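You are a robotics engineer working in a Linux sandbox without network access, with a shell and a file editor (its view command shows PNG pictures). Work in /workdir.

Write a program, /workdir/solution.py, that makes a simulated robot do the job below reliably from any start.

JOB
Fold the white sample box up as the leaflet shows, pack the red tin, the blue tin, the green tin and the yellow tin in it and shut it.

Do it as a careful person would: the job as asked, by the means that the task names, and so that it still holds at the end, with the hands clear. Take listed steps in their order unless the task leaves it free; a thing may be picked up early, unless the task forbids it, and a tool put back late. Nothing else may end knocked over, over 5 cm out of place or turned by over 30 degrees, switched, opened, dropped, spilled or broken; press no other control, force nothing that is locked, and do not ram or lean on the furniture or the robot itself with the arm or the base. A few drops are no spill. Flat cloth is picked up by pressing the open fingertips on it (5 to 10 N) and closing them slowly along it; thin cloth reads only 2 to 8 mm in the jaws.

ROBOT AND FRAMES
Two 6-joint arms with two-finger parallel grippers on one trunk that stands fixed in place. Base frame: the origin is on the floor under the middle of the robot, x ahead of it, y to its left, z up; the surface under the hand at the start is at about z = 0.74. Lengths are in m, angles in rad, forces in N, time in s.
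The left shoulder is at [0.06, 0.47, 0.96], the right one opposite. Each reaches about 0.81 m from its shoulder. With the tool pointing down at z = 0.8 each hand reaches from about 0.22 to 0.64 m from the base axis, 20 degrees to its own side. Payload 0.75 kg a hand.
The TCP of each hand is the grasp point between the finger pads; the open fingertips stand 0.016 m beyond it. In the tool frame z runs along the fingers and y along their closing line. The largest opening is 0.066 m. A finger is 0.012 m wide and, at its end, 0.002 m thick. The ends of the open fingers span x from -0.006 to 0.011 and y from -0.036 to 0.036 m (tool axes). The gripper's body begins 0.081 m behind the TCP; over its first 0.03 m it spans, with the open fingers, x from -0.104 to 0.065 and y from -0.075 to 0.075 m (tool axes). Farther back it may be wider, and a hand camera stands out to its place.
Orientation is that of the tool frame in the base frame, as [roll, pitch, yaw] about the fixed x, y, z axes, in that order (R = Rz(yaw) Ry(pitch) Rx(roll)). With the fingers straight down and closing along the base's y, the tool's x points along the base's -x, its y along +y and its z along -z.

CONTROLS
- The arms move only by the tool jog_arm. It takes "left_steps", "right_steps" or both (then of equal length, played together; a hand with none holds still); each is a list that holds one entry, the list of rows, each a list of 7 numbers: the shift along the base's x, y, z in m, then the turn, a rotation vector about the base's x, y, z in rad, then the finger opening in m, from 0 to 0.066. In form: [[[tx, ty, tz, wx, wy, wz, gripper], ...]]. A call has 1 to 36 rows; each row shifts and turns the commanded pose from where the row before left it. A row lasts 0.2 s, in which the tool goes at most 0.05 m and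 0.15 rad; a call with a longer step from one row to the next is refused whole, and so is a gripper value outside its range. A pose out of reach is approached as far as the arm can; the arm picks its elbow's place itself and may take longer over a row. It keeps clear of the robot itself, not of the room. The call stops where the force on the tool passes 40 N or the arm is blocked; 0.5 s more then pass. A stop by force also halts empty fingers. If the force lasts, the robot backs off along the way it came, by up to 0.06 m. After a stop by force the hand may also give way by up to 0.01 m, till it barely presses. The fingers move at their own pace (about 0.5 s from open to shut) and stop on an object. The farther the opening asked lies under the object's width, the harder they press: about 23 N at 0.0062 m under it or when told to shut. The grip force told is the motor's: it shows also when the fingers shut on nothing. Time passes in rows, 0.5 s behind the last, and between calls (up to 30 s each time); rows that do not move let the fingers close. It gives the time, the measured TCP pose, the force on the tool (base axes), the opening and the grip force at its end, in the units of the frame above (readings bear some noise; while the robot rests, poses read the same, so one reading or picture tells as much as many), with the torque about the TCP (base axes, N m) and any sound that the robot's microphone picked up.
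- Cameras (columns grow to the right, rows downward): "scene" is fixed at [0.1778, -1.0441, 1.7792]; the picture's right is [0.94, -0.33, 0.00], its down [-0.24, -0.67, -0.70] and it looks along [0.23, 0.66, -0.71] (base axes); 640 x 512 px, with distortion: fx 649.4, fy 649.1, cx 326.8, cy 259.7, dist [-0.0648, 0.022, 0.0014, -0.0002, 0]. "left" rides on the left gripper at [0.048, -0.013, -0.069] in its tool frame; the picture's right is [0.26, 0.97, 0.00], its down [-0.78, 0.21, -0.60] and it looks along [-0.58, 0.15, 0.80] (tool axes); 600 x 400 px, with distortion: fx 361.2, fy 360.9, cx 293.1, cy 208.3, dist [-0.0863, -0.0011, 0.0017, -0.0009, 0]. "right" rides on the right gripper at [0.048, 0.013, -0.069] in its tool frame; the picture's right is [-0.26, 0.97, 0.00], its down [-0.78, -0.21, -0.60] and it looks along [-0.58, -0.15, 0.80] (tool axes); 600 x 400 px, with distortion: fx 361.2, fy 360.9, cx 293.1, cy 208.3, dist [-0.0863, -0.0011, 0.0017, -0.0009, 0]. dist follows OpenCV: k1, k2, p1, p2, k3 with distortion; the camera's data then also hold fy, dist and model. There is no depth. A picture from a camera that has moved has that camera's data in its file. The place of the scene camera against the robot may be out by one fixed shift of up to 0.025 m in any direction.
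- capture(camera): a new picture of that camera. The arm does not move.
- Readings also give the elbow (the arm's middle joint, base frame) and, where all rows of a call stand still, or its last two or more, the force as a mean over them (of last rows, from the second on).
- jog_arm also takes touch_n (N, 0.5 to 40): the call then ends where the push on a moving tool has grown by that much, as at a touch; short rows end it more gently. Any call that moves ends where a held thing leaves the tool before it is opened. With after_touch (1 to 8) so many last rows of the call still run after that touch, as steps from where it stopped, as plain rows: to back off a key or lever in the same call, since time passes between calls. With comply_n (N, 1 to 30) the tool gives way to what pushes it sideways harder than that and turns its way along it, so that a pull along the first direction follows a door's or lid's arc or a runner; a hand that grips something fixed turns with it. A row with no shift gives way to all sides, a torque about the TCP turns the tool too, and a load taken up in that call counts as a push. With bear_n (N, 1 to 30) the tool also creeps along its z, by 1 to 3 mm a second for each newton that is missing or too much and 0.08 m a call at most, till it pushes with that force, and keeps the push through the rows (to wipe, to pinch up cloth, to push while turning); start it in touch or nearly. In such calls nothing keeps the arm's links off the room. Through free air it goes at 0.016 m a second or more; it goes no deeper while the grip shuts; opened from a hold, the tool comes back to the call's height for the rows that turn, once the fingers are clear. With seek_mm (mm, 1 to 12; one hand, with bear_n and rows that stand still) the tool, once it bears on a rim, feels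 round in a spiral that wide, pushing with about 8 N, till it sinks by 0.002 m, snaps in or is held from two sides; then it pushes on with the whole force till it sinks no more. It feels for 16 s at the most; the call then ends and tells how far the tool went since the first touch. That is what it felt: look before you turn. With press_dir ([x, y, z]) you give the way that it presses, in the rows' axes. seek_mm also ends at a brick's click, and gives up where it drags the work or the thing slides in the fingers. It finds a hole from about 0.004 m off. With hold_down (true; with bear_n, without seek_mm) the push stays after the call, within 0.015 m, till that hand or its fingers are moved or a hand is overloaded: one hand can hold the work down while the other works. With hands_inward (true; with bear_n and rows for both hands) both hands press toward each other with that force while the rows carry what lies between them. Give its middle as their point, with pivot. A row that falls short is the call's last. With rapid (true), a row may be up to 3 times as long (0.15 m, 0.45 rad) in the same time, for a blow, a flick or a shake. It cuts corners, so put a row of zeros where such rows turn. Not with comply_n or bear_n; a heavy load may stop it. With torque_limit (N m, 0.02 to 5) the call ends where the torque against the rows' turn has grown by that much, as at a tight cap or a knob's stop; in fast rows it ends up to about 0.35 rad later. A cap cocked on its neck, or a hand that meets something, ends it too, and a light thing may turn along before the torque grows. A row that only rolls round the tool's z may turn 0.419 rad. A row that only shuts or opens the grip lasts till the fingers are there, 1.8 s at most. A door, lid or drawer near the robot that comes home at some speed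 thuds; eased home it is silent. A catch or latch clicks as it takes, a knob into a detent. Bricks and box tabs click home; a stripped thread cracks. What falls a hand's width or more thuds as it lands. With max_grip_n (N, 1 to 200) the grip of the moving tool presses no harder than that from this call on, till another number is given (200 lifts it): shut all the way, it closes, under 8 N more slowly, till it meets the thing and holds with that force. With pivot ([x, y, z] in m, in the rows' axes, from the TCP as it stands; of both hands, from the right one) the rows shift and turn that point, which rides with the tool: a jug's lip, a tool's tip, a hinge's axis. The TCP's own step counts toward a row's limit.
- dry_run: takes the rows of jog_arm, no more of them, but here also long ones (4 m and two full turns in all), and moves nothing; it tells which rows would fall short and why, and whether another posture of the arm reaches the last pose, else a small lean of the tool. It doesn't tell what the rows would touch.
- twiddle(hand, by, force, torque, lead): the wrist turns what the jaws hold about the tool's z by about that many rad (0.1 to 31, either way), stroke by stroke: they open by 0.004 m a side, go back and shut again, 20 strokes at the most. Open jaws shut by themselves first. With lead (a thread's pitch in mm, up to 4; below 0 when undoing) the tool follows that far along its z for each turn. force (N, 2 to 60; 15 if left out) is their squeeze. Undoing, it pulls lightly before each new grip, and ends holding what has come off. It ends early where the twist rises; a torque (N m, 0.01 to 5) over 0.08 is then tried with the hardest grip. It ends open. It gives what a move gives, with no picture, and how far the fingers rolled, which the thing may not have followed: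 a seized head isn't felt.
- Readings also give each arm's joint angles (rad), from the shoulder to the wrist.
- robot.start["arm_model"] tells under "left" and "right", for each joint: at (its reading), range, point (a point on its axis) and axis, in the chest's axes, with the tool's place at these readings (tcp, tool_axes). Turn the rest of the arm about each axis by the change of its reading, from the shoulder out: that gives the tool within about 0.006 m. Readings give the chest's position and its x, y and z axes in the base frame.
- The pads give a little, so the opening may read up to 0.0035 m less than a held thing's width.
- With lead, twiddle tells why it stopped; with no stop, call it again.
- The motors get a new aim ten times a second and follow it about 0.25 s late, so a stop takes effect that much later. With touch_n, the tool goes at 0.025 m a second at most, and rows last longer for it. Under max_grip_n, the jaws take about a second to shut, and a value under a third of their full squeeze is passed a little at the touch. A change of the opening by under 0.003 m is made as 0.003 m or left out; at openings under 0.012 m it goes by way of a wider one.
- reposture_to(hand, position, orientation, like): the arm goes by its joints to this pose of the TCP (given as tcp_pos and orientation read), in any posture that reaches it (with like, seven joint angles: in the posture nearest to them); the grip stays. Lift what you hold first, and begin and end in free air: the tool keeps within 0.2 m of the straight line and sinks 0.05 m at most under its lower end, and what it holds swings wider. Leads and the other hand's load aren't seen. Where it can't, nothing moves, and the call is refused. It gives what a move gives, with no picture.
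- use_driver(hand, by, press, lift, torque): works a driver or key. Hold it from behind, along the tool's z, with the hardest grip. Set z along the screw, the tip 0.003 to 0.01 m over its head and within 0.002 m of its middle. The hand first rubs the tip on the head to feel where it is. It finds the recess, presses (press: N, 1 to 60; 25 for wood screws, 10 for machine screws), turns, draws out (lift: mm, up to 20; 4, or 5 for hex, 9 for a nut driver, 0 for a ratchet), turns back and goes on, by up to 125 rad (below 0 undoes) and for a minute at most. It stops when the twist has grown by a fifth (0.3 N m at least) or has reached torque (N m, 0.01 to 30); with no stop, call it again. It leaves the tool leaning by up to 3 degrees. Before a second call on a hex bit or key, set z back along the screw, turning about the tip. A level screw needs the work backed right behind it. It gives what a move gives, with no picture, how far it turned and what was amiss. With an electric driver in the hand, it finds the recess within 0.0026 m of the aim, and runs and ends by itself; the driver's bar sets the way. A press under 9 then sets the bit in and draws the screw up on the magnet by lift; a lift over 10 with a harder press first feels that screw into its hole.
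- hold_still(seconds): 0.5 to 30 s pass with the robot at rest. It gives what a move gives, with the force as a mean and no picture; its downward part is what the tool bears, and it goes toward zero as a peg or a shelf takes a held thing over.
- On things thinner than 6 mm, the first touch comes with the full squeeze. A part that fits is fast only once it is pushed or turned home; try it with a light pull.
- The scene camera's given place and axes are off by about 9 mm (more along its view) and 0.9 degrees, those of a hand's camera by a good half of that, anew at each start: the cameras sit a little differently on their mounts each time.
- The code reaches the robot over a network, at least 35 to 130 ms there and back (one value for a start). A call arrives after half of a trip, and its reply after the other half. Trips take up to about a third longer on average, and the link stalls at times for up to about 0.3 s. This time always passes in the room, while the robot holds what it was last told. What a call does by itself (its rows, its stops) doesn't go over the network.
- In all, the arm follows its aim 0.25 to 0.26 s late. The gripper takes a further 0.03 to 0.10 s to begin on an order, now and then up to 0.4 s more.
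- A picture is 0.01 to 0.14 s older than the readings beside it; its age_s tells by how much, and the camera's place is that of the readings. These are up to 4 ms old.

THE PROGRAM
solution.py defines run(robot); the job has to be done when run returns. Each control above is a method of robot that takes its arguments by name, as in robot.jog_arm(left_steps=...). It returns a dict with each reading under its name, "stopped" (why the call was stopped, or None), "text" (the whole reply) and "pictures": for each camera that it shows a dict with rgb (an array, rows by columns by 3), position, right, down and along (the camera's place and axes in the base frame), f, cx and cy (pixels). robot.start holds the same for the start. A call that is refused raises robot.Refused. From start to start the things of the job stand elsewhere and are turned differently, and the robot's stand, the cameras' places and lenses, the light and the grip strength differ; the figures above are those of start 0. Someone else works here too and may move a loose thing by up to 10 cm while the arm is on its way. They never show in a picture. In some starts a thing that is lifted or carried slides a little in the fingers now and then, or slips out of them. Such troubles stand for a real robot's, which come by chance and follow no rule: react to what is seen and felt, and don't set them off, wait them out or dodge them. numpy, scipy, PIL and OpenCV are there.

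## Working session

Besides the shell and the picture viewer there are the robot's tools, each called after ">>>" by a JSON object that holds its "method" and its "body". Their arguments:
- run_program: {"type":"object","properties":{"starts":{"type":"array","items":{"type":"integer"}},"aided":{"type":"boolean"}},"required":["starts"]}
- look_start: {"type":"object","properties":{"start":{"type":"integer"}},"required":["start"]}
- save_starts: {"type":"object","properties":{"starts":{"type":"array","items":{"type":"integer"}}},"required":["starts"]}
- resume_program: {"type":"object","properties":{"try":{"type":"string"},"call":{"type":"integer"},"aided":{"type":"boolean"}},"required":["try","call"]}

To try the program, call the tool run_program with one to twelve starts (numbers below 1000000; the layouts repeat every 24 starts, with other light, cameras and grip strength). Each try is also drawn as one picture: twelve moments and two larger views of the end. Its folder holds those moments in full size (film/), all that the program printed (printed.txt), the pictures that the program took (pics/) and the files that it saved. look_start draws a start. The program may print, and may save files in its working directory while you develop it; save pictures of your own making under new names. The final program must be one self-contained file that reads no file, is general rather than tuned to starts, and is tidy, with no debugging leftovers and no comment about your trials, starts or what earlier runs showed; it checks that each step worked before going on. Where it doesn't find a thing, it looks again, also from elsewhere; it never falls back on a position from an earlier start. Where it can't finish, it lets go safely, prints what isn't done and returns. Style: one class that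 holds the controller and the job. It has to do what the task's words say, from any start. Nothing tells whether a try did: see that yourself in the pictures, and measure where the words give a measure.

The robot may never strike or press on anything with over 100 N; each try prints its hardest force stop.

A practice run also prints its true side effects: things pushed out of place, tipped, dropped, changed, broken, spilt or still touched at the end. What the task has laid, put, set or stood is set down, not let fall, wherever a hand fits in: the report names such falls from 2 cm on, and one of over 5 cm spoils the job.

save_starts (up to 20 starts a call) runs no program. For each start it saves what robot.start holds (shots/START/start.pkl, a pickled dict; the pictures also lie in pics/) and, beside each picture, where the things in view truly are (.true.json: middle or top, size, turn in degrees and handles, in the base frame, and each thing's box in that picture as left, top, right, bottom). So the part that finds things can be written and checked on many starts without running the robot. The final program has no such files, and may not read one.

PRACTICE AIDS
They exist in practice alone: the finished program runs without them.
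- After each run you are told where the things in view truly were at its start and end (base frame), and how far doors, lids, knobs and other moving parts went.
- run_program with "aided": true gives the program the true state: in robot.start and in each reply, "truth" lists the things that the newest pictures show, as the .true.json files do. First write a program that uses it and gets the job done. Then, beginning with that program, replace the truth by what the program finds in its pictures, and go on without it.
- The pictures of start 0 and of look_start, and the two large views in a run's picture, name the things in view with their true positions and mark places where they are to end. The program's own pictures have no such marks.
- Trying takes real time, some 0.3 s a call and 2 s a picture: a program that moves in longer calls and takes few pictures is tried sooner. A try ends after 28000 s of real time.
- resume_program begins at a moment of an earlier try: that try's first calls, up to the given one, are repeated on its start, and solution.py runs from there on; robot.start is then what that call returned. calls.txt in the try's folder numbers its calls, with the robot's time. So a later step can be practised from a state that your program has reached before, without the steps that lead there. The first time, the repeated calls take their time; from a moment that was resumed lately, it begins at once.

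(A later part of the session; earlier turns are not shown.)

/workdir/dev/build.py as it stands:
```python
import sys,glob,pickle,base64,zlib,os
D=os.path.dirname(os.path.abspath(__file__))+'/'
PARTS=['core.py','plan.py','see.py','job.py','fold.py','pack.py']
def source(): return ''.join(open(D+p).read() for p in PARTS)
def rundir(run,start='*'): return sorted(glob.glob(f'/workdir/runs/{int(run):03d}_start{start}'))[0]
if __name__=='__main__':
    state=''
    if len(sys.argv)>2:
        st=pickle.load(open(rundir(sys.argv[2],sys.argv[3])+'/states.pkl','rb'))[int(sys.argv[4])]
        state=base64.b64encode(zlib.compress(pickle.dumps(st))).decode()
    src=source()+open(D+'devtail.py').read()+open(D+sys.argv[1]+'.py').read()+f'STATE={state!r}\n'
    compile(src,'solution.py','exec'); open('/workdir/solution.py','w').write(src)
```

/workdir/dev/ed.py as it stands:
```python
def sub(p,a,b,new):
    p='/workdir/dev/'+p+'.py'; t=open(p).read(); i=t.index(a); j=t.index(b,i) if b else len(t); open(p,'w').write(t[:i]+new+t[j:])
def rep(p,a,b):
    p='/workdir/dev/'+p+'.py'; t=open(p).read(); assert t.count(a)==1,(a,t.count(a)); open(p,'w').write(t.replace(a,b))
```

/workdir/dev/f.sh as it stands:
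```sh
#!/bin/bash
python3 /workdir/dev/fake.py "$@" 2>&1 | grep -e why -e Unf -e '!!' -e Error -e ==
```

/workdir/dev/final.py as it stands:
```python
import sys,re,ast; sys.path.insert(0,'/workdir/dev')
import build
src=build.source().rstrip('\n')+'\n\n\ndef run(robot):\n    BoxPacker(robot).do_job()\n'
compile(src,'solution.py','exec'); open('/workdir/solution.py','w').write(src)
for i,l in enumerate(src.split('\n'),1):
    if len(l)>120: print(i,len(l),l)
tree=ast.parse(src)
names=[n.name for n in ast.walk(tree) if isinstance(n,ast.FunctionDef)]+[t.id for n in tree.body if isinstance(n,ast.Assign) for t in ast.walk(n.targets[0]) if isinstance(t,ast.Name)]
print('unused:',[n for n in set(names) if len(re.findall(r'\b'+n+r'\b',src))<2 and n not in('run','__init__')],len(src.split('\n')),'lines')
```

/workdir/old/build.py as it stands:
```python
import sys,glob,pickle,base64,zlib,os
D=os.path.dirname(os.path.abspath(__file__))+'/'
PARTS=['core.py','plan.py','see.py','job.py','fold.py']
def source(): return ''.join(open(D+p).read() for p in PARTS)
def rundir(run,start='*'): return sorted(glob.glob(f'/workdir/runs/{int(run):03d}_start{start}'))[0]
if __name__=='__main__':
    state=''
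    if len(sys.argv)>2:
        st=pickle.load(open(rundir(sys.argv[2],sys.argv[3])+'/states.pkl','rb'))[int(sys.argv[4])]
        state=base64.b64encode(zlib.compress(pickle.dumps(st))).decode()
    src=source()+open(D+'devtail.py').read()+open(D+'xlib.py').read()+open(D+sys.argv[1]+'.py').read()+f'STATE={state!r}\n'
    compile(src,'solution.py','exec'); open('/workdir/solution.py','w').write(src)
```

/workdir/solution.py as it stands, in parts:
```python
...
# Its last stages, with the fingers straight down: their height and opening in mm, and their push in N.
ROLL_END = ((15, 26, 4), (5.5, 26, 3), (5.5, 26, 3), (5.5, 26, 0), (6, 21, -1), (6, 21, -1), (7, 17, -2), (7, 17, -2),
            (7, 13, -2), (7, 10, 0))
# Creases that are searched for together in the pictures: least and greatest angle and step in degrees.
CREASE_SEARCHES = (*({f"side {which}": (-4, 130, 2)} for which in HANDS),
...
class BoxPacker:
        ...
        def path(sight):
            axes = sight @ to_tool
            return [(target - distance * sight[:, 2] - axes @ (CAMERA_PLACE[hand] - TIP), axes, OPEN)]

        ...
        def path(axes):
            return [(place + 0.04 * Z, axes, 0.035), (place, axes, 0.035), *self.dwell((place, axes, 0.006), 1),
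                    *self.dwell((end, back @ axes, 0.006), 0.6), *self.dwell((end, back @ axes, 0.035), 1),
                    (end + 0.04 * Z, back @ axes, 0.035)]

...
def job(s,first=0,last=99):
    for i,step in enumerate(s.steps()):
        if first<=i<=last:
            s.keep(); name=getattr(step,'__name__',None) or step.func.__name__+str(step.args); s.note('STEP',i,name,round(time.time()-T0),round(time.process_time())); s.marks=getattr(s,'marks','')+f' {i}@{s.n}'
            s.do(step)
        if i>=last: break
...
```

```bash
cd /workdir && python3 - <<'E'
import sys; sys.path.insert(0,'dev')
from ed import *
sub('core','ROLL_END = (','# Creases that are searched','''ROLL_END = ((15, 26, 4), *8 * [(5.5, 26, 3)], (5.5, 26, 0), *2 * [(6, 21, -1)], *2 * [(7, 17, -2)], (7, 13, -2),
            (7, 10, 0))
''')
E
cat > dev/xa.py <<'E'
def exp(s):
    global CHEAT,MAXSTOP; CHEAT=False; MAXSTOP=10
    job(s)
E
python3 dev/build.py xa && timeout 550 dev/f.sh 7 | head -5; python3 dev/final.py; cp solution.py old/tidy2.py
```

```text
==  0@0 1@31 2@33 3@92 4@110 5@121 6@145 7@162 8@181 9@191 10@210 11@220 12@258 13@293 14@311 15@328 16@346 17@349 18@367 19@384 20@402 21@420 22@444 445 1322
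unused: [] 1923 lines
```

>>> {"method": "run_program", "body": {"starts": [96,97,99,100,101,102,103,104,105,106,108,109]}}

```text
start 96: the program ran to its end; ended at 1650 s after 470 calls; force stops 0; side effects: none; picture: runs/078_start96/film.png
truly, at the start (base frame, m): white sample box middle [0.427, 0.019, 0.741], turned 24.0 degrees; red tin middle [0.343, -0.239, 0.754], turned -101.0 degrees; white sample box inside top [0.426, 0.021, 0.743], turned 24.0 degrees; blue tin middle [0.421, -0.238, 0.754], turned -92.0 degrees; green tin middle [0.499, -0.237, 0.754], turned -83.0 degrees; yellow tin middle [0.577, -0.236, 0.754], turned -74.0 degrees; white sample box back wall middle [0.385, 0.112, 0.741], turned to -0.0 degrees (shut 90.0, open 0.0); white sample box left back ear middle [0.285, 0.065, 0.741], turned to 0.0 degrees (shut 90.0, open 0.0); white sample box left side middle [0.326, -0.026, 0.741], turned to 0.0 degrees (shut 90.0, open 0.0); white sample box lid middle [0.346, 0.199, 0.741], turned to -0.0 degrees (shut 90.0, open 0.0); white sample box left lid wing middle [0.252, 0.16, 0.741], turned to 0.0 degrees (shut 90.0, open 0.0); white sample box right back ear middle [0.487, 0.157, 0.741], turned to 0.0 degrees (shut 90.0, open 0.0); white sample box right side middle [0.528, 0.065, 0.741], turned to 0.0 degrees (shut 90.0, open 0.0); white sample box right lid wing middle [0.438, 0.243, 0.741], turned to 0.0 degrees (shut 90.0, open 0.0); white sample box front wall middle [0.469, -0.073, 0.741], turned to -0.0 degrees (shut 90.0, open 0.0); white sample box left front ear middle [0.368, -0.12, 0.741], turned to 0.0 degrees (shut 90.0, open 0.0)
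truly, at the end (base frame, m): white sample box inside top [0.404, -0.002, 0.743], turned 2.0 degrees; green cloth middle [0.51, -0.464, 0.758], its own corners [[0.488, -0.356, 0.741], [0.493, -0.473, 0.745], [0.501, -0.629, 0.741], [0.6, -0.395, 0.741]], 38% lying open; folded blue t-shirt middle [0.536, 0.473, 0.769], turned -89.0 degrees; tin carrier middle [0.46, -0.237, 0.743], turned -89.0 degrees; folded blue t-shirt middle [0.542, 0.477, 0.749], turned -91.0 degrees; white sample box wall top middle [0.407, -0.082, 0.781], turned to 80.4 degrees (shut 90.0, open 0.0); white sample box back wall middle [0.401, 0.079, 0.761], turned to 87.0 degrees (shut 90.0, open 0.0); white sample box front wall middle [0.407, -0.085, 0.761], turned to 89.3 degrees (shut 90.0, open 0.0); white sample box inner wall middle [0.407, -0.078, 0.763], turned to 98.4 degrees (shut 90.0, open 0.0); white sample box lid flap middle [0.407, -0.074, 0.759], turned to 84.1 degrees (shut 90.0, open 0.0)
truly, parts that move: white sample box back wall turns from 90 (shut) to 0 (open) degrees: -0 at the start, -0 to 90.7 on the way, 87 at the end; white sample box left back ear turns from 90 (shut) to 0 (open) degrees: 0 at the start, -43 to 141.4 on the way, 89.3 at the end; white sample box left side turns from 90 (shut) to 0 (open) degrees: 0 at the start, 0 to 151 on the way, 90.2 at the end; white sample box lid turns from 90 (shut) to 0 (open) degrees: -0 at the start, -0 to 95.3 on the way, 95.3 at the end; white sample box left lid wing turns from 90 (shut) to 0 (open) degrees: 0 at the start, 0 to 158.8 on the way, 91.2 at the end; white sample box right back ear turns from 90 (shut) to 0 (open) degrees: 0 at the start, -37 to 141.3 on the way, 89.3 at the end; white sample box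 right side turns from 90 (shut) to 0 (open) degrees: 0 at the start, 0 to 143.4 on the way, 90.2 at the end; white sample box right lid wing turns from 90 (shut) to 0 (open) degrees: 0 at the start, 0 to 172 on the way, 98.6 at the end
The box is folded, packed and shut.

start 97: the program ran to its end; ended at 1533 s after 450 calls; force stops 0; side effects: none; picture: runs/078_start97/film.png
truly, at the start (base frame, m): white sample box middle [0.413, -0.017, 0.741], turned 22.0 degrees; red tin middle [0.554, -0.224, 0.754], turned 93.0 degrees; white sample box inside top [0.412, -0.015, 0.743], turned 22.0 degrees; blue tin middle [0.478, -0.244, 0.754], turned 102.0 degrees; green tin middle [0.403, -0.264, 0.754], turned 111.0 degrees; yellow tin middle [0.328, -0.284, 0.754], turned 120.0 degrees; white sample box back wall middle [0.375, 0.077, 0.741], turned to -0.0 degrees (shut 90.0, open 0.0); white sample box left back ear middle [0.273, 0.036, 0.741], turned to 0.0 degrees (shut 90.0, open 0.0); white sample box left side middle [0.31, -0.058, 0.741], turned to 0.0 degrees (shut 90.0, open 0.0); white sample box lid middle [0.34, 0.167, 0.741], turned to -0.0 degrees (shut 90.0, open 0.0); white sample box right back ear middle [0.479, 0.118, 0.741], turned to 0.0 degrees (shut 90.0, open 0.0); white sample box left lid wing middle [0.244, 0.131, 0.741], turned to 0.0 degrees (shut 90.0, open 0.0); white sample box right side middle [0.516, 0.024, 0.741], turned to 0.0 degrees (shut 90.0, open 0.0); white sample box front wall middle [0.45, -0.111, 0.741], turned to -0.0 degrees (shut 90.0, open 0.0); white sample box right lid wing middle [0.433, 0.207, 0.741], turned to 0.0 degrees (shut 90.0, open 0.0); white sample box left front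 ear middle [0.348, -0.153, 0.741], turned to 0.0 degrees (shut 90.0, open 0.0)
truly, at the end (base frame, m): white sample box inside top [0.408, -0.008, 0.743], turned 3.0 degrees; folded blue t-shirt middle [0.486, 0.473, 0.769], turned -89.0 degrees; green cloth middle [0.46, -0.464, 0.758], its own corners [[0.438, -0.356, 0.741], [0.443, -0.473, 0.745], [0.451, -0.629, 0.741], [0.55, -0.395, 0.741]], 38% lying open; folded blue t-shirt middle [0.492, 0.477, 0.749], turned -91.0 degrees; tin carrier middle [0.441, -0.254, 0.743], turned 105.0 degrees; white sample box wall top middle [0.412, -0.088, 0.781], turned to 80.4 degrees (shut 90.0, open 0.0); white sample box front wall middle [0.413, -0.091, 0.761], turned to 89.3 degrees (shut 90.0, open 0.0); white sample box inner wall middle [0.412, -0.084, 0.763], turned to 98.4 degrees (shut 90.0, open 0.0); white sample box lid flap middle [0.412, -0.079, 0.762], turned to 85.1 degrees (shut 90.0, open 0.0); white sample box back wall middle [0.403, 0.073, 0.761], turned to 86.8 degrees (shut 90.0, open 0.0)
truly, parts that move: white sample box back wall turns from 90 (shut) to 0 (open) degrees: -0 at the start, -0 to 90.7 on the way, 86.8 at the end; white sample box left back ear turns from 90 (shut) to 0 (open) degrees: 0 at the start, -40.7 to 141.8 on the way, 89.3 at the end; white sample box left side turns from 90 (shut) to 0 (open) degrees: 0 at the start, 0 to 149 on the way, 90.3 at the end; white sample box lid turns from 90 (shut) to 0 (open) degrees: -0 at the start, -0 to 94.2 on the way, 94.2 at the end; white sample box right back ear turns from 90 (shut) to 0 (open) degrees: 0 at the start, -36.7 to 140 on the way, 89.3 at the end; white sample box left lid wing turns from 90 (shut) to 0 (open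) degrees: 0 at the start, 0 to 160.3 on the way, 89.3 at the end; white sample box right side turns from 90 (shut) to 0 (open) degrees: 0 at the start, 0 to 143.1 on the way, 90.1 at the end; white sample box front wall turns from 90 (shut) to 0 (open) degrees: -0 at the start, -0 to 90 on the way, 89.3 at the end
The box is folded, packed and shut.

start 99: the program ran to its end; ended at 1602 s after 454 calls; force stops 0; side effects: none; picture: runs/078_start99/film.png
truly, at the start (base frame, m): white sample box middle [0.464, 0.0, 0.741], turned -12.0 degrees; red tin middle [0.367, -0.243, 0.754], turned -102.0 degrees; white sample box inside top [0.464, 0.002, 0.743], turned -12.0 degrees; blue tin middle [0.445, -0.242, 0.754], turned -93.0 degrees; green tin middle [0.523, -0.242, 0.754], turned -84.0 degrees; yellow tin middle [0.601, -0.241, 0.754], turned -75.0 degrees; white sample box left side middle [0.355, 0.024, 0.741], turned to 0.0 degrees (shut 90.0, open 0.0); white sample box left back ear middle [0.378, 0.122, 0.741], turned to 0.0 degrees (shut 90.0, open 0.0); white sample box left front ear middle [0.334, -0.076, 0.741], turned to 0.0 degrees (shut 90.0, open 0.0); white sample box back wall middle [0.486, 0.099, 0.741], turned to -0.0 degrees (shut 90.0, open 0.0); green cloth middle [0.51, -0.414, 0.758], its own corners [[0.488, -0.306, 0.741], [0.493, -0.423, 0.745], [0.501, -0.579, 0.741], [0.6, -0.345, 0.741]], 38% lying open; white sample box front wall middle [0.442, -0.099, 0.741], turned to -0.0 degrees (shut 90.0, open 0.0); white sample box left lid wing middle [0.408, 0.217, 0.741], turned to 0.0 degrees (shut 90.0, open 0.0); white sample box wall top middle [0.437, -0.121, 0.741], turned to 0.0 degrees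 (shut 90.0, open 0.0); tin carrier middle [0.484, -0.242, 0.743], turned -90.0 degrees; white sample box inner wall middle [0.432, -0.143, 0.741], turned to 0.0 degrees (shut 90.0, open 0.0)
truly, at the end (base frame, m): white sample box inside top [0.408, -0.002, 0.743], turned -2.0 degrees; green cloth middle [0.51, -0.414, 0.758], its own corners [[0.488, -0.306, 0.741], [0.493, -0.423, 0.745], [0.501, -0.579, 0.741], [0.6, -0.345, 0.741]], 38% lying open; tin carrier middle [0.484, -0.242, 0.743], turned -90.0 degrees; folded blue t-shirt middle [0.536, 0.523, 0.769], turned -89.0 degrees; folded blue t-shirt middle [0.542, 0.527, 0.749], turned -91.0 degrees; white sample box wall top middle [0.406, -0.082, 0.781], turned to 80.6 degrees (shut 90.0, open 0.0); white sample box front wall middle [0.406, -0.085, 0.761], turned to 89.3 degrees (shut 90.0, open 0.0); white sample box inner wall middle [0.406, -0.078, 0.762], turned to 98.2 degrees (shut 90.0, open 0.0); white sample box back wall middle [0.411, 0.079, 0.761], turned to 86.9 degrees (shut 90.0, open 0.0); white sample box lid flap middle [0.406, -0.074, 0.759], turned to 83.9 degrees (shut 90.0, open 0.0)
truly, parts that move: white sample box left side turns from 90 (shut) to 0 (open) degrees: 0 at the start, 0 to 149.4 on the way, 90 at the end; white sample box left back ear turns from 90 (shut) to 0 (open) degrees: 0 at the start, -41.4 to 141.7 on the way, 89.3 at the end; white sample box left front ear turns from 90 (shut) to 0 (open) degrees: 0 at the start, -41.4 to 140.4 on the way, 89.5 at the end; white sample box back wall turns from 90 (shut) to 0 (open) degrees: -0 at the start, -0 to 90.7 on the way, 86.9 at the end; white sample box front wall turns from 90 (shut) to 0 (open) degrees: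 -0 at the start, -0 to 90.6 on the way, 89.3 at the end; white sample box left lid wing turns from 90 (shut) to 0 (open) degrees: 0 at the start, 0 to 172 on the way, 93.6 at the end; white sample box wall top turns from 90 (shut) to 0 (open) degrees: 0 at the start, 0 to 97 on the way, 80.6 at the end; white sample box inner wall turns from 90 (shut) to 0 (open) degrees: 0 at the start, 0 to 106.7 on the way, 98.2 at the end
The box is folded, packed and shut.

start 100: the program ran to its end; ended at 1567 s after 465 calls; force stops 0; side effects: none; picture: runs/078_start100/film.png
truly, at the start (base frame, m): white sample box middle [0.351, 0.042, 0.741], turned -1.0 degrees; red tin middle [0.317, -0.244, 0.754], turned -99.0 degrees; white sample box inside top [0.351, 0.044, 0.743], turned -1.0 degrees; blue tin middle [0.395, -0.24, 0.754], turned -90.0 degrees; green tin middle [0.473, -0.236, 0.754], turned -81.0 degrees; yellow tin middle [0.551, -0.231, 0.754], turned -72.0 degrees; white sample box front wall middle [0.349, -0.059, 0.741], turned to -0.0 degrees (shut 90.0, open 0.0); white sample box wall top middle [0.348, -0.082, 0.741], turned to -0.0 degrees (shut 90.0, open 0.0); white sample box right side middle [0.462, 0.04, 0.741], turned to 0.0 degrees (shut 90.0, open 0.0); white sample box left side middle [0.24, 0.044, 0.741], turned to 0.0 degrees (shut 90.0, open 0.0); white sample box inner wall middle [0.348, -0.104, 0.741], turned to -0.0 degrees (shut 90.0, open 0.0); white sample box back wall middle [0.353, 0.144, 0.741], turned to -0.0 degrees (shut 90.0, open 0.0); white sample box right front ear middle [0.46, -0.062, 0.741], turned to -0.0 degrees (shut 90.0, open 0.0); white sample box left front ear middle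 [0.238, -0.058, 0.741], turned to 0.0 degrees (shut 90.0, open 0.0); white sample box right back ear middle [0.464, 0.141, 0.741], turned to 0.0 degrees (shut 90.0, open 0.0); white sample box left back ear middle [0.242, 0.145, 0.741], turned to 0.0 degrees (shut 90.0, open 0.0)
truly, at the end (base frame, m): white sample box inside top [0.407, 0.008, 0.743], turned 1.0 degrees; green cloth middle [0.46, -0.414, 0.758], its own corners [[0.438, -0.306, 0.741], [0.443, -0.423, 0.745], [0.451, -0.579, 0.741], [0.55, -0.345, 0.741]], 38% lying open; folded blue t-shirt middle [0.486, 0.523, 0.769], turned -89.0 degrees; tin carrier middle [0.434, -0.238, 0.743], turned -87.0 degrees; folded blue t-shirt middle [0.492, 0.527, 0.749], turned -91.0 degrees; white sample box back wall middle [0.405, 0.089, 0.761], turned to 86.9 degrees (shut 90.0, open 0.0); white sample box wall top middle [0.409, -0.073, 0.781], turned to 80.4 degrees (shut 90.0, open 0.0); white sample box front wall middle [0.409, -0.076, 0.761], turned to 89.3 degrees (shut 90.0, open 0.0); white sample box inner wall middle [0.409, -0.069, 0.763], turned to 98.4 degrees (shut 90.0, open 0.0); white sample box lid flap middle [0.408, -0.064, 0.76], turned to 84.4 degrees (shut 90.0, open 0.0); leaflet middle [0.733, -0.335, 0.873], turned -96.0 degrees
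truly, parts that move: white sample box front wall turns from 90 (shut) to 0 (open) degrees: -0 at the start, -0 to 90.3 on the way, 89.3 at the end; white sample box wall top turns from 90 (shut) to 0 (open) degrees: -0 at the start, -0 to 97.9 on the way, 80.4 at the end; white sample box right side turns from 90 (shut) to 0 (open) degrees: 0 at the start, 0 to 143.5 on the way, 90.2 at the end; white sample box left side turns from 90 (shut) to 0 (open) degrees: 0 at the start, 0 to 150 on the way, 90.3 at the end; white sample box inner wall turns from 90 (shut) to 0 (open) degrees: -0 at the start, -0.6 to 109.8 on the way, 98.4 at the end; white sample box back wall turns from 90 (shut) to 0 (open) degrees: -0 at the start, -0 to 90.6 on the way, 86.9 at the end; white sample box right front ear turns from 90 (shut) to 0 (open) degrees: -0 at the start, -33.4 to 147.2 on the way, 89.5 at the end; white sample box left front ear turns from 90 (shut) to 0 (open) degrees: 0 at the start, -41.5 to 142.2 on the way, 89.5 at the end
The box is folded, packed and shut.

start 101: the program ran to its end; ended at 1632 s after 457 calls; force stops 0; side effects: none; picture: runs/078_start101/film.png
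truly, at the start (base frame, m): white sample box middle [0.45, 0.019, 0.743], turned 19.0 degrees; red tin middle [0.548, -0.272, 0.754], turned 68.0 degrees; white sample box inside top [0.449, 0.021, 0.744], turned 19.0 degrees; blue tin middle [0.471, -0.258, 0.754], turned 77.0 degrees; green tin middle [0.394, -0.244, 0.754], turned 86.0 degrees; yellow tin middle [0.318, -0.23, 0.754], turned 95.0 degrees; green cloth middle [0.46, -0.464, 0.758], its own corners [[0.438, -0.356, 0.741], [0.443, -0.473, 0.745], [0.451, -0.629, 0.741], [0.55, -0.395, 0.741]], 38% lying open; tin carrier middle [0.433, -0.251, 0.743], turned 80.0 degrees; white sample box left back ear middle [0.312, 0.077, 0.742], turned to 0.2 degrees (shut 90.0, open 0.0); white sample box left side middle [0.345, -0.018, 0.742], turned to 0.0 degrees (shut 90.0, open 0.0); white sample box back wall middle [0.416, 0.115, 0.742], turned to 0.1 degrees (shut 90.0, open 0.0); white sample box left lid wing middle [0.287, 0.174, 0.742], turned to 0.1 degrees (shut 90.0, open 0.0); white sample box lid middle [0.384, 0.205, 0.742], turned to 0.2 degrees (shut 90.0, open 0.0); white sample box left front ear middle [0.379, -0.114, 0.743], turned to -0.0 degrees (shut 90.0, open 0.0); white sample box front wall middle [0.483, -0.076, 0.743], turned to -0.1 degrees (shut 90.0, open 0.0); white sample box right back ear middle [0.521, 0.151, 0.743], turned to -0.0 degrees (shut 90.0, open 0.0)
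truly, at the end (base frame, m): white sample box inside top [0.395, 0.0, 0.743], turned 0.0 degrees; folded blue t-shirt middle [0.486, 0.473, 0.769], turned -89.0 degrees; green cloth middle [0.46, -0.464, 0.758], its own corners [[0.438, -0.356, 0.741], [0.443, -0.473, 0.745], [0.451, -0.629, 0.741], [0.55, -0.395, 0.741]], 38% lying open; folded blue t-shirt middle [0.492, 0.477, 0.749], turned -91.0 degrees; tin carrier middle [0.433, -0.251, 0.743], turned 80.0 degrees; white sample box wall top middle [0.395, -0.08, 0.781], turned to 79.4 degrees (shut 90.0, open 0.0); white sample box front wall middle [0.395, -0.083, 0.761], turned to 89.3 degrees (shut 90.0, open 0.0); white sample box back wall middle [0.395, 0.081, 0.761], turned to 86.9 degrees (shut 90.0, open 0.0); white sample box inner wall middle [0.395, -0.076, 0.763], turned to 99.3 degrees (shut 90.0, open 0.0); white sample box lid flap middle [0.395, -0.072, 0.761], turned to 84.8 degrees (shut 90.0, open 0.0)
truly, parts that move: white sample box left back ear turns from 90 (shut) to 0 (open) degrees: 0.2 at the start, -41.2 to 141.4 on the way, 89.3 at the end; white sample box left side turns from 90 (shut) to 0 (open) degrees: 0 at the start, 0 to 149.1 on the way, 90.1 at the end; white sample box back wall turns from 90 (shut) to 0 (open) degrees: 0.1 at the start, -0 to 90.7 on the way, 86.9 at the end; white sample box left lid wing turns from 90 (shut) to 0 (open) degrees: 0.1 at the start, 0.1 to 172 on the way, 95.8 at the end; white sample box lid turns from 90 (shut) to 0 (open) degrees: 0.2 at the start, 0 to 94.6 on the way, 94.6 at the end; white sample box left front ear turns from 90 (shut) to 0 (open) degrees: -0 at the start, -41.2 to 142 on the way, 89.5 at the end; white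 sample box front wall turns from 90 (shut) to 0 (open) degrees: -0.1 at the start, -0.4 to 90.6 on the way, 89.3 at the end; white sample box right back ear turns from 90 (shut) to 0 (open) degrees: -0 at the start, -32.1 to 148.6 on the way, 89.3 at the end
The box is folded, packed and shut.

start 102: the program ran to its end; ended at 1824 s after 504 calls; force stops 2, the hardest at 40 N; side effects: none; picture: runs/078_start102/film.png
truly, at the start (base frame, m): white sample box middle [0.435, 0.025, 0.741], turned 12.0 degrees; red tin middle [0.367, -0.236, 0.754], turned -109.0 degrees; white sample box inside top [0.435, 0.026, 0.743], turned 12.0 degrees; blue tin middle [0.445, -0.246, 0.754], turned -100.0 degrees; green tin middle [0.522, -0.256, 0.754], turned -91.0 degrees; yellow tin middle [0.599, -0.266, 0.754], turned -82.0 degrees; white sample box left side middle [0.326, 0.002, 0.741], turned to 0.0 degrees (shut 90.0, open 0.0); white sample box left back ear middle [0.307, 0.101, 0.741], turned to 0.0 degrees (shut 90.0, open 0.0); white sample box back wall middle [0.415, 0.124, 0.741], turned to -0.0 degrees (shut 90.0, open 0.0); white sample box left front ear middle [0.347, -0.098, 0.741], turned to -0.0 degrees (shut 90.0, open 0.0); white sample box front wall middle [0.456, -0.075, 0.741], turned to -0.0 degrees (shut 90.0, open 0.0); white sample box wall top middle [0.46, -0.097, 0.741], turned to -0.0 degrees (shut 90.0, open 0.0); white sample box left lid wing middle [0.296, 0.2, 0.741], turned to 0.0 degrees (shut 90.0, open 0.0); white sample box inner wall middle [0.465, -0.119, 0.741], turned to -0.0 degrees (shut 90.0, open 0.0); white sample box right side middle [0.544, 0.047, 0.741], turned to 0.0 degrees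 (shut 90.0, open 0.0); white sample box lid middle [0.396, 0.218, 0.741], turned to 0.0 degrees (shut 90.0, open 0.0)
truly, at the end (base frame, m): white sample box inside top [0.401, 0.002, 0.743], turned 2.0 degrees; folded blue t-shirt middle [0.486, 0.473, 0.769], turned -89.0 degrees; green cloth middle [0.46, -0.464, 0.758], its own corners [[0.438, -0.356, 0.741], [0.443, -0.473, 0.745], [0.451, -0.629, 0.741], [0.55, -0.395, 0.741]], 38% lying open; folded blue t-shirt middle [0.492, 0.477, 0.749], turned -91.0 degrees; tin carrier middle [0.483, -0.251, 0.743], turned -97.0 degrees; white sample box wall top middle [0.404, -0.079, 0.781], turned to 80.4 degrees (shut 90.0, open 0.0); white sample box back wall middle [0.398, 0.083, 0.761], turned to 86.8 degrees (shut 90.0, open 0.0); white sample box front wall middle [0.404, -0.082, 0.761], turned to 89.3 degrees (shut 90.0, open 0.0); white sample box inner wall middle [0.403, -0.075, 0.763], turned to 98.5 degrees (shut 90.0, open 0.0); white sample box lid flap middle [0.403, -0.07, 0.765], turned to 85.9 degrees (shut 90.0, open 0.0)
truly, parts that move: white sample box left side turns from 90 (shut) to 0 (open) degrees: 0 at the start, 0 to 148.5 on the way, 89.9 at the end; white sample box left back ear turns from 90 (shut) to 0 (open) degrees: 0 at the start, -40.1 to 140.9 on the way, 89.3 at the end; white sample box back wall turns from 90 (shut) to 0 (open) degrees: -0 at the start, -0 to 90.7 on the way, 86.8 at the end; white sample box left front ear turns from 90 (shut) to 0 (open) degrees: -0 at the start, -40.1 to 141.3 on the way, 89.5 at the end; white sample box front wall turns from 90 (shut) to 0 (open) degrees: -0 at the start, -0 to 90.4 on the way, 89.3 at the end; white sample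 box wall top turns from 90 (shut) to 0 (open) degrees: -0 at the start, -0 to 97.3 on the way, 80.4 at the end; white sample box left lid wing turns from 90 (shut) to 0 (open) degrees: 0 at the start, 0 to 172 on the way, 99.5 at the end; white sample box inner wall turns from 90 (shut) to 0 (open) degrees: -0 at the start, -0 to 109.8 on the way, 98.5 at the end
The box is folded, packed and shut.

start 103: the program ran to its end; ended at 1715 s after 485 calls; force stops 0; side effects: none; picture: runs/078_start103/film.png
truly, at the start (base frame, m): white sample box middle [0.433, 0.073, 0.741], turned 1.0 degrees; red tin middle [0.402, -0.24, 0.754], turned -100.0 degrees; white sample box inside top [0.433, 0.074, 0.743], turned 1.0 degrees; blue tin middle [0.48, -0.237, 0.754], turned -91.0 degrees; green tin middle [0.557, -0.234, 0.754], turned -82.0 degrees; yellow tin middle [0.635, -0.23, 0.754], turned -73.0 degrees; green cloth middle [0.51, -0.414, 0.758], its own corners [[0.488, -0.306, 0.741], [0.493, -0.423, 0.745], [0.501, -0.579, 0.741], [0.6, -0.345, 0.741]], 38% lying open; tin carrier middle [0.519, -0.235, 0.743], turned -88.0 degrees; white sample box left front ear middle [0.324, -0.032, 0.741], turned to -0.0 degrees (shut 90.0, open 0.0); white sample box left side middle [0.321, 0.07, 0.741], turned to 0.0 degrees (shut 90.0, open 0.0); white sample box inner wall middle [0.436, -0.074, 0.741], turned to -0.0 degrees (shut 90.0, open 0.0); white sample box front wall middle [0.435, -0.029, 0.741], turned to -0.0 degrees (shut 90.0, open 0.0); white sample box wall top middle [0.436, -0.051, 0.741], turned to -0.0 degrees (shut 90.0, open 0.0); white sample box left back ear middle [0.319, 0.171, 0.741], turned to 0.0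 degrees (shut 90.0, open 0.0); white sample box back wall middle [0.43, 0.174, 0.741], turned to -0.0 degrees (shut 90.0, open 0.0); white sample box right front ear middle [0.546, -0.027, 0.741], turned to -0.0 degrees (shut 90.0, open 0.0)
truly, at the end (base frame, m): white sample box inside top [0.394, 0.008, 0.743], turned 2.0 degrees; green cloth middle [0.51, -0.414, 0.758], its own corners [[0.488, -0.306, 0.741], [0.493, -0.423, 0.745], [0.501, -0.579, 0.741], [0.6, -0.345, 0.741]], 38% lying open; folded blue t-shirt middle [0.536, 0.523, 0.769], turned -89.0 degrees; tin carrier middle [0.519, -0.235, 0.743], turned -88.0 degrees; folded blue t-shirt middle [0.542, 0.527, 0.749], turned -91.0 degrees; white sample box back wall middle [0.392, 0.089, 0.761], turned to 86.9 degrees (shut 90.0, open 0.0); white sample box wall top middle [0.397, -0.072, 0.781], turned to 80.7 degrees (shut 90.0, open 0.0); white sample box front wall middle [0.397, -0.075, 0.761], turned to 89.3 degrees (shut 90.0, open 0.0); white sample box inner wall middle [0.397, -0.068, 0.762], turned to 98.1 degrees (shut 90.0, open 0.0); white sample box lid flap middle [0.397, -0.063, 0.76], turned to 84.5 degrees (shut 90.0, open 0.0)
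truly, parts that move: white sample box left front ear turns from 90 (shut) to 0 (open) degrees: -0 at the start, -42.1 to 141.7 on the way, 89.5 at the end; white sample box left side turns from 90 (shut) to 0 (open) degrees: 0 at the start, 0 to 150.7 on the way, 90.1 at the end; white sample box inner wall turns from 90 (shut) to 0 (open) degrees: -0 at the start, -0 to 108.5 on the way, 98.1 at the end; white sample box front wall turns from 90 (shut) to 0 (open) degrees: -0 at the start, -0 to 90 on the way, 89.3 at the end; white sample box wall top turns from 90 (shut) to 0 (open) degrees: -0 at the start, -0 to 97.6 on the way, 80.7 at the end; white sample box left back ear turns from 90 (shut) to 0 (open) degrees: 0 at the start, -42.1 to 141.3 on the way, 89.3 at the end; white sample box back wall turns from 90 (shut) to 0 (open) degrees: -0 at the start, -0 to 90.7 on the way, 86.9 at the end; white sample box right front ear turns from 90 (shut) to 0 (open) degrees: -0 at the start, -33.7 to 147.3 on the way, 89.5 at the end
The box is folded, packed and shut.

start 104: the program ran to its end; ended at 1769 s after 481 calls; force stops 0; side effects: none; picture: runs/078_start104/film.png
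truly, at the start (base frame, m): white sample box middle [0.403, -0.034, 0.741], turned 12.0 degrees; red tin middle [0.358, -0.271, 0.754], turned -98.0 degrees; white sample box inside top [0.403, -0.032, 0.743], turned 12.0 degrees; blue tin middle [0.436, -0.266, 0.754], turned -89.0 degrees; green tin middle [0.514, -0.261, 0.754], turned -80.0 degrees; yellow tin middle [0.592, -0.256, 0.754], turned -71.0 degrees; white sample box left side middle [0.295, -0.058, 0.741], turned to 0.0 degrees (shut 90.0, open 0.0); white sample box left back ear middle [0.274, 0.041, 0.741], turned to 0.0 degrees (shut 90.0, open 0.0); white sample box back wall middle [0.382, 0.065, 0.741], turned to -0.0 degrees (shut 90.0, open 0.0); white sample box left front ear middle [0.317, -0.158, 0.741], turned to 0.0 degrees (shut 90.0, open 0.0); white sample box left lid wing middle [0.262, 0.14, 0.741], turned to 0.0 degrees (shut 90.0, open 0.0); tin carrier middle [0.475, -0.264, 0.743], turned -86.0 degrees; green cloth middle [0.46, -0.464, 0.758], its own corners [[0.438, -0.356, 0.741], [0.443, -0.473, 0.745], [0.451, -0.629, 0.741], [0.55, -0.396, 0.741]], 38% lying open; white sample box front wall middle [0.425, -0.133, 0.741], turned to -0.0 degrees (shut 90.0, open 0.0); white sample box lid middle [0.362, 0.159, 0.741], turned to -0.0 degrees (shut 90.0, open 0.0); white sample box inner wall middle [0.434, -0.177, 0.741], turned to 0.0 degrees (shut 90.0, open 0.0)
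truly, at the end (base frame, m): white sample box middle [0.407, -0.014, 0.741], turned 4.0 degrees; white sample box inside top [0.407, -0.013, 0.743], turned 4.0 degrees; green cloth middle [0.46, -0.464, 0.758], its own corners [[0.438, -0.356, 0.741], [0.443, -0.473, 0.745], [0.451, -0.629, 0.741], [0.55, -0.396, 0.741]], 38% lying open; folded blue t-shirt middle [0.487, 0.473, 0.769], turned -89.0 degrees; folded blue t-shirt middle [0.492, 0.477, 0.749], turned -91.0 degrees; tin carrier middle [0.474, -0.257, 0.743], turned -85.0 degrees; white sample box wall top middle [0.412, -0.093, 0.781], turned to 80.2 degrees (shut 90.0, open 0.0); white sample box front wall middle [0.412, -0.096, 0.761], turned to 89.3 degrees (shut 90.0, open 0.0); white sample box inner wall middle [0.412, -0.089, 0.763], turned to 98.6 degrees (shut 90.0, open 0.0); white sample box lid flap middle [0.411, -0.084, 0.759], turned to 84.4 degrees (shut 90.0, open 0.0); white sample box back wall middle [0.402, 0.068, 0.761], turned to 87.3 degrees (shut 90.0, open 0.0)
truly, parts that move: white sample box left side turns from 90 (shut) to 0 (open) degrees: 0 at the start, 0 to 150 on the way, 89.5 at the end; white sample box left back ear turns from 90 (shut) to 0 (open) degrees: 0 at the start, -40.7 to 141 on the way, 89.9 at the end; white sample box back wall turns from 90 (shut) to 0 (open) degrees: -0 at the start, -0 to 90.7 on the way, 87.3 at the end; white sample box left front ear turns from 90 (shut) to 0 (open) degrees: 0 at the start, -40.7 to 141.2 on the way, 89.5 at the end; white sample box left lid wing turns from 90 (shut) to 0 (open) degrees: 0 at the start, 0 to 125 on the way, 90.8 at the end; white sample box front wall turns from 90 (shut) to 0 (open) degrees: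 -0 at the start, -0 to 90.3 on the way, 89.3 at the end; white sample box lid turns from 90 (shut) to 0 (open) degrees: -0 at the start, -0 to 95.1 on the way, 95.1 at the end; white sample box inner wall turns from 90 (shut) to 0 (open) degrees: 0 at the start, 0 to 109.8 on the way, 98.6 at the end
The box is folded, packed and shut.

start 105: the program ran to its end; ended at 1770 s after 487 calls; force stops 0; side effects: none; picture: runs/078_start105/film.png
truly, at the start (base frame, m): white sample box middle [0.477, 0.01, 0.741], turned -22.0 degrees; red tin middle [0.429, -0.239, 0.754], turned -103.0 degrees; white sample box inside top [0.477, 0.011, 0.743], turned -22.0 degrees; blue tin middle [0.507, -0.24, 0.754], turned -94.0 degrees; green tin middle [0.585, -0.241, 0.754], turned -85.0 degrees; yellow tin middle [0.663, -0.242, 0.754], turned -76.0 degrees; white sample box left side middle [0.374, 0.051, 0.741], turned to 0.0 degrees (shut 90.0, open 0.0); green cloth middle [0.56, -0.464, 0.758], its own corners [[0.538, -0.356, 0.741], [0.543, -0.473, 0.745], [0.551, -0.629, 0.741], [0.65, -0.396, 0.741]], 38% lying open; white sample box left front ear middle [0.336, -0.044, 0.741], turned to 0.0 degrees (shut 90.0, open 0.0); tin carrier middle [0.546, -0.24, 0.743], turned -91.0 degrees; white sample box left back ear middle [0.411, 0.144, 0.741], turned to 0.0 degrees (shut 90.0, open 0.0); white sample box inner wall middle [0.422, -0.127, 0.741], turned to -0.0 degrees (shut 90.0, open 0.0); white sample box front wall middle [0.439, -0.084, 0.741], turned to -0.0 degrees (shut 90.0, open 0.0); white sample box wall top middle [0.431, -0.106, 0.741], turned to -0.0 degrees (shut 90.0, open 0.0); white sample box right front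 ear middle [0.542, -0.127, 0.741], turned to -0.0 degrees (shut 90.0, open 0.0); white sample box back wall middle [0.514, 0.104, 0.741], turned to -0.0 degrees (shut 90.0, open 0.0)
truly, at the end (base frame, m): white sample box inside top [0.394, 0.006, 0.743], turned 1.0 degrees; green cloth middle [0.56, -0.464, 0.758], its own corners [[0.538, -0.356, 0.741], [0.543, -0.473, 0.745], [0.551, -0.629, 0.741], [0.65, -0.396, 0.741]], 38% lying open; folded blue t-shirt middle [0.587, 0.472, 0.769], turned -89.0 degrees; tin carrier middle [0.546, -0.241, 0.743], turned -91.0 degrees; folded blue t-shirt middle [0.592, 0.477, 0.749], turned -91.0 degrees; white sample box wall top middle [0.396, -0.074, 0.781], turned to 79.6 degrees (shut 90.0, open 0.0); white sample box back wall middle [0.393, 0.087, 0.761], turned to 87.0 degrees (shut 90.0, open 0.0); white sample box front wall middle [0.396, -0.078, 0.761], turned to 89.3 degrees (shut 90.0, open 0.0); white sample box inner wall middle [0.396, -0.07, 0.763], turned to 99.2 degrees (shut 90.0, open 0.0); white sample box lid flap middle [0.396, -0.066, 0.759], turned to 84.3 degrees (shut 90.0, open 0.0)
truly, parts that move: white sample box left side turns from 90 (shut) to 0 (open) degrees: 0 at the start, 0 to 150.6 on the way, 90.1 at the end; white sample box left front ear turns from 90 (shut) to 0 (open) degrees: 0 at the start, -42.1 to 141.6 on the way, 89.5 at the end; white sample box left back ear turns from 90 (shut) to 0 (open) degrees: 0 at the start, -42.1 to 141.5 on the way, 89.3 at the end; white sample box inner wall turns from 90 (shut) to 0 (open) degrees: -0 at the start, -0 to 108.7 on the way, 99.2 at the end; white sample box front wall turns from 90 (shut) to 0 (open) degrees: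 -0 at the start, -0 to 90.2 on the way, 89.3 at the end; white sample box wall top turns from 90 (shut) to 0 (open) degrees: -0 at the start, -0 to 97 on the way, 79.6 at the end; white sample box right front ear turns from 90 (shut) to 0 (open) degrees: -0 at the start, -34.1 to 146.9 on the way, 89.5 at the end; white sample box back wall turns from 90 (shut) to 0 (open) degrees: -0 at the start, -0 to 90.6 on the way, 87 at the end
The box is folded, packed and shut.

start 106: the program ran to its end; ended at 1662 s after 466 calls; force stops 1, the hardest at 40 N; side effects: none; picture: runs/078_start106/film.png
truly, at the start (base frame, m): white sample box middle [0.436, -0.008, 0.741], turned 18.0 degrees; red tin middle [0.339, -0.298, 0.754], turned -96.0 degrees; white sample box inside top [0.436, -0.007, 0.743], turned 18.0 degrees; blue tin middle [0.417, -0.29, 0.754], turned -87.0 degrees; yellow tin middle [0.572, -0.272, 0.754], turned -69.0 degrees; white sample box left side middle [0.33, -0.042, 0.741], turned to 0.0 degrees (shut 90.0, open 0.0); white sample box left back ear middle [0.3, 0.054, 0.741], turned to 0.0 degrees (shut 90.0, open 0.0); white sample box left front ear middle [0.362, -0.14, 0.741], turned to -0.0 degrees (shut 90.0, open 0.0); white sample box back wall middle [0.406, 0.088, 0.741], turned to -0.0 degrees (shut 90.0, open 0.0); green cloth middle [0.46, -0.464, 0.758], its own corners [[0.438, -0.356, 0.741], [0.443, -0.473, 0.745], [0.451, -0.629, 0.741], [0.55, -0.395, 0.741]], 38% lying open; white sample box left lid wing middle [0.279, 0.151, 0.741], turned to 0.0 degrees (shut 90.0, open 0.0); tin carrier middle [0.455, -0.285, 0.743], turned -84.0 degrees; white sample box front wall middle [0.467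, -0.105, 0.741], turned to -0.0 degrees (shut 90.0, open 0.0); white sample box wall top middle [0.474, -0.127, 0.741], turned to -0.0 degrees (shut 90.0, open 0.0); white sample box lid middle [0.377, 0.18, 0.741], turned to -0.0 degrees (shut 90.0, open 0.0); white sample box inner wall middle [0.481, -0.148, 0.741], turned to -0.0 degrees (shut 90.0, open 0.0)
truly, at the end (base frame, m): white sample box inside top [0.4, 0.001, 0.743], turned -1.0 degrees; folded blue t-shirt middle [0.486, 0.473, 0.769], turned -89.0 degrees; green cloth middle [0.46, -0.464, 0.758], its own corners [[0.438, -0.356, 0.741], [0.443, -0.473, 0.745], [0.451, -0.629, 0.741], [0.55, -0.395, 0.741]], 38% lying open; folded blue t-shirt middle [0.492, 0.477, 0.749], turned -91.0 degrees; tin carrier middle [0.455, -0.285, 0.743], turned -84.0 degrees; white sample box wall top middle [0.398, -0.079, 0.781], turned to 80.9 degrees (shut 90.0, open 0.0); white sample box back wall middle [0.402, 0.082, 0.761], turned to 86.9 degrees (shut 90.0, open 0.0); white sample box front wall middle [0.398, -0.082, 0.761], turned to 89.3 degrees (shut 90.0, open 0.0); white sample box inner wall middle [0.398, -0.075, 0.762], turned to 97.9 degrees (shut 90.0, open 0.0); white sample box lid flap middle [0.398, -0.071, 0.76], turned to 84.4 degrees (shut 90.0, open 0.0)
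truly, parts that move: white sample box left side turns from 90 (shut) to 0 (open) degrees: 0 at the start, 0 to 150.8 on the way, 90.1 at the end; white sample box left back ear turns from 90 (shut) to 0 (open) degrees: 0 at the start, -42.3 to 141.9 on the way, 89.3 at the end; white sample box left front ear turns from 90 (shut) to 0 (open) degrees: -0 at the start, -42.3 to 140.3 on the way, 89.5 at the end; white sample box back wall turns from 90 (shut) to 0 (open) degrees: -0 at the start, -0 to 90.7 on the way, 86.9 at the end; white sample box left lid wing turns from 90 (shut) to 0 (open) degrees: 0 at the start, 0 to 172 on the way, 92.3 at the end; white sample box front wall turns from 90 (shut) to 0 (open) degrees: -0 at the start, -0 to 90.6 on the way, 89.3 at the end; white sample box wall top turns from 90 (shut) to 0 (open) degrees: -0 at the start, -0 to 97.9 on the way, 80.9 at the end; white sample box lid turns from 90 (shut) to 0 (open) degrees: -0 at the start, -0 to 95.1 on the way, 95.1 at the end
The box is folded, packed and shut.

start 108: the program ran to its end; ended at 1741 s after 475 calls; force stops 0; side effects: none; picture: runs/078_start108/film.png
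truly, at the start (base frame, m): white sample box middle [0.365, -0.014, 0.741], turned -7.0 degrees; red tin middle [0.348, -0.279, 0.754], turned -93.0 degrees; white sample box inside top [0.365, -0.012, 0.743], turned -7.0 degrees; blue tin middle [0.425, -0.267, 0.754], turned -84.0 degrees; green tin middle [0.502, -0.255, 0.754], turned -75.0 degrees; yellow tin middle [0.579, -0.244, 0.754], turned -66.0 degrees; white sample box back wall middle [0.377, 0.087, 0.741], turned to -0.0 degrees (shut 90.0, open 0.0); white sample box left side middle [0.254, 0.0, 0.741], turned to 0.0 degrees (shut 90.0, open 0.0); white sample box left back ear middle [0.267, 0.1, 0.741], turned to 0.0 degrees (shut 90.0, open 0.0); white sample box right side middle [0.475, -0.027, 0.741], turned to 0.0 degrees (shut 90.0, open 0.0); white sample box right back ear middle [0.487, 0.072, 0.741], turned to 0.0 degrees (shut 90.0, open 0.0); white sample box front wall middle [0.352, -0.114, 0.741], turned to -0.0 degrees (shut 90.0, open 0.0); white sample box lid middle [0.389, 0.182, 0.741], turned to -0.0 degrees (shut 90.0, open 0.0); white sample box wall top middle [0.349, -0.137, 0.741], turned to -0.0 degrees (shut 90.0, open 0.0); white sample box left front ear middle [0.242, -0.101, 0.741], turned to 0.0 degrees (shut 90.0, open 0.0); white sample box left lid wing middle [0.289, 0.197, 0.741], turned to 0.0 degrees (shut 90.0, open 0.0)
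truly, at the end (base frame, m): white sample box inside top [0.398, -0.003, 0.743], turned 1.0 degrees; green cloth middle [0.46, -0.464, 0.758], its own corners [[0.438, -0.356, 0.741], [0.443, -0.473, 0.745], [0.451, -0.629, 0.741], [0.55, -0.396, 0.741]], 38% lying open; folded blue t-shirt middle [0.487, 0.473, 0.769], turned -89.0 degrees; folded blue t-shirt middle [0.492, 0.477, 0.749], turned -91.0 degrees; tin carrier middle [0.463, -0.261, 0.743], turned -81.0 degrees; white sample box wall top middle [0.399, -0.084, 0.781], turned to 80.6 degrees (shut 90.0, open 0.0); white sample box front wall middle [0.399, -0.087, 0.761], turned to 89.3 degrees (shut 90.0, open 0.0); white sample box inner wall middle [0.399, -0.08, 0.762], turned to 98.2 degrees (shut 90.0, open 0.0); white sample box back wall middle [0.397, 0.078, 0.761], turned to 87.0 degrees (shut 90.0, open 0.0); white sample box lid flap middle [0.399, -0.075, 0.759], turned to 84.2 degrees (shut 90.0, open 0.0)
truly, parts that move: white sample box back wall turns from 90 (shut) to 0 (open) degrees: -0 at the start, -0 to 90.7 on the way, 87 at the end; white sample box left side turns from 90 (shut) to 0 (open) degrees: 0 at the start, 0 to 151.2 on the way, 89.9 at the end; white sample box left back ear turns from 90 (shut) to 0 (open) degrees: 0 at the start, -43.4 to 142 on the way, 89.3 at the end; white sample box right side turns from 90 (shut) to 0 (open) degrees: 0 at the start, 0 to 144.3 on the way, 89.9 at the end; white sample box right back ear turns from 90 (shut) to 0 (open) degrees: 0 at the start, -37.6 to 141.1 on the way, 89.3 at the end; white sample box front wall turns from 90 (shut) to 0 (open) degrees: -0 at the start, -0 to 90.6 on the way, 89.3 at the end; white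 sample box lid turns from 90 (shut) to 0 (open) degrees: -0 at the start, -0.1 to 95.2 on the way, 95.2 at the end; white sample box wall top turns from 90 (shut) to 0 (open) degrees: -0 at the start, -0.1 to 96.6 on the way, 80.6 at the end
The box is folded, packed and shut.

start 109: the program ran to its end; ended at 1796 s after 482 calls; force stops 0; side effects: none; picture: runs/078_start109/film.png
truly, at the start (base frame, m): white sample box middle [0.487, -0.006, 0.741], turned -3.0 degrees; red tin middle [0.633, -0.276, 0.754], turned 69.0 degrees; white sample box inside top [0.487, -0.004, 0.743], turned -3.0 degrees; blue tin middle [0.556, -0.265, 0.754], turned 78.0 degrees; green tin middle [0.479, -0.253, 0.754], turned 87.0 degrees; yellow tin middle [0.401, -0.241, 0.754], turned 96.0 degrees; white sample box left side middle [0.376, 0.0, 0.741], turned to 0.0 degrees (shut 90.0, open 0.0); white sample box left back ear middle [0.381, 0.1, 0.741], turned to 0.0 degrees (shut 90.0, open 0.0); white sample box left front ear middle [0.371, -0.102, 0.741], turned to -0.0 degrees (shut 90.0, open 0.0); white sample box back wall middle [0.492, 0.096, 0.741], turned to -0.0 degrees (shut 90.0, open 0.0); tin carrier middle [0.517, -0.259, 0.743], turned 81.0 degrees; white sample box front wall middle [0.482, -0.107, 0.741], turned to -0.0 degrees (shut 90.0, open 0.0); white sample box left lid wing middle [0.395, 0.199, 0.741], turned to 0.0 degrees (shut 90.0, open 0.0); white sample box wall top middle [0.481, -0.13, 0.741], turned to -0.0 degrees (shut 90.0, open 0.0); white sample box inner wall middle [0.48, -0.152, 0.741], turned to -0.0 degrees (shut 90.0, open 0.0); white sample box lid middle [0.497, 0.191, 0.741], turned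 to -0.0 degrees (shut 90.0, open 0.0)
truly, at the end (base frame, m): white sample box inside top [0.387, 0.0, 0.743], turned 0.0 degrees; tin carrier middle [0.517, -0.259, 0.743], turned 81.0 degrees; green cloth middle [0.56, -0.464, 0.758], its own corners [[0.538, -0.356, 0.741], [0.543, -0.473, 0.745], [0.551, -0.629, 0.741], [0.65, -0.395, 0.741]], 38% lying open; folded blue t-shirt middle [0.586, 0.473, 0.769], turned -89.0 degrees; folded blue t-shirt middle [0.592, 0.477, 0.749], turned -91.0 degrees; white sample box wall top middle [0.387, -0.08, 0.781], turned to 79.8 degrees (shut 90.0, open 0.0); white sample box front wall middle [0.387, -0.084, 0.761], turned to 89.3 degrees (shut 90.0, open 0.0); white sample box back wall middle [0.387, 0.081, 0.761], turned to 87.0 degrees (shut 90.0, open 0.0); white sample box inner wall middle [0.387, -0.077, 0.763], turned to 99.0 degrees (shut 90.0, open 0.0); white sample box lid flap middle [0.387, -0.072, 0.759], turned to 84.3 degrees (shut 90.0, open 0.0)
truly, parts that move: white sample box left side turns from 90 (shut) to 0 (open) degrees: 0 at the start, 0 to 149.9 on the way, 90.1 at the end; white sample box left back ear turns from 90 (shut) to 0 (open) degrees: 0 at the start, -40.6 to 142.5 on the way, 89.3 at the end; white sample box left front ear turns from 90 (shut) to 0 (open) degrees: -0 at the start, -40.5 to 140.8 on the way, 89.5 at the end; white sample box back wall turns from 90 (shut) to 0 (open) degrees: -0 at the start, -0 to 90.7 on the way, 87 at the end; white sample box front wall turns from 90 (shut) to 0 (open) degrees: -0 at the start, -0 to 90.7 on the way, 89.3 at the end; white sample box left lid wing turns from 90 (shut) to 0 (open) degrees: 0 at the start, 0 to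 167.5 on the way, 96.7 at the end; white sample box wall top turns from 90 (shut) to 0 (open) degrees: -0 at the start, -0 to 97.7 on the way, 79.8 at the end; white sample box inner wall turns from 90 (shut) to 0 (open) degrees: -0 at the start, -0 to 107.9 on the way, 99 at the end
The box is folded, packed and shut.
```

```bash
cd /workdir; cmp solution.py old/tidy2.py; ls runs/078_start102 runs/078_start102/film | head -30; grep -n -i -e 'force on' -e 'left the tool' runs/078_start10[26]/calls.txt | cut -c1-200 | head; head -3 runs/078_start102/calls.txt | cut -c1-200
```

```text
runs/078_start102:
calls.txt
film
film.png
pics
printed.txt
solution.py

runs/078_start102/film:
00_0s.png
01_50s.png
02_118s.png
03_167s.png
04_288s.png
05_409s.png
06_647s.png
07_904s.png
08_1114s.png
09_1317s.png
10_1636s.png
11_1824s.png
1 0.8 s reposture_to
2 1.6 s reposture_to
3 3.4 s jog_arm
```

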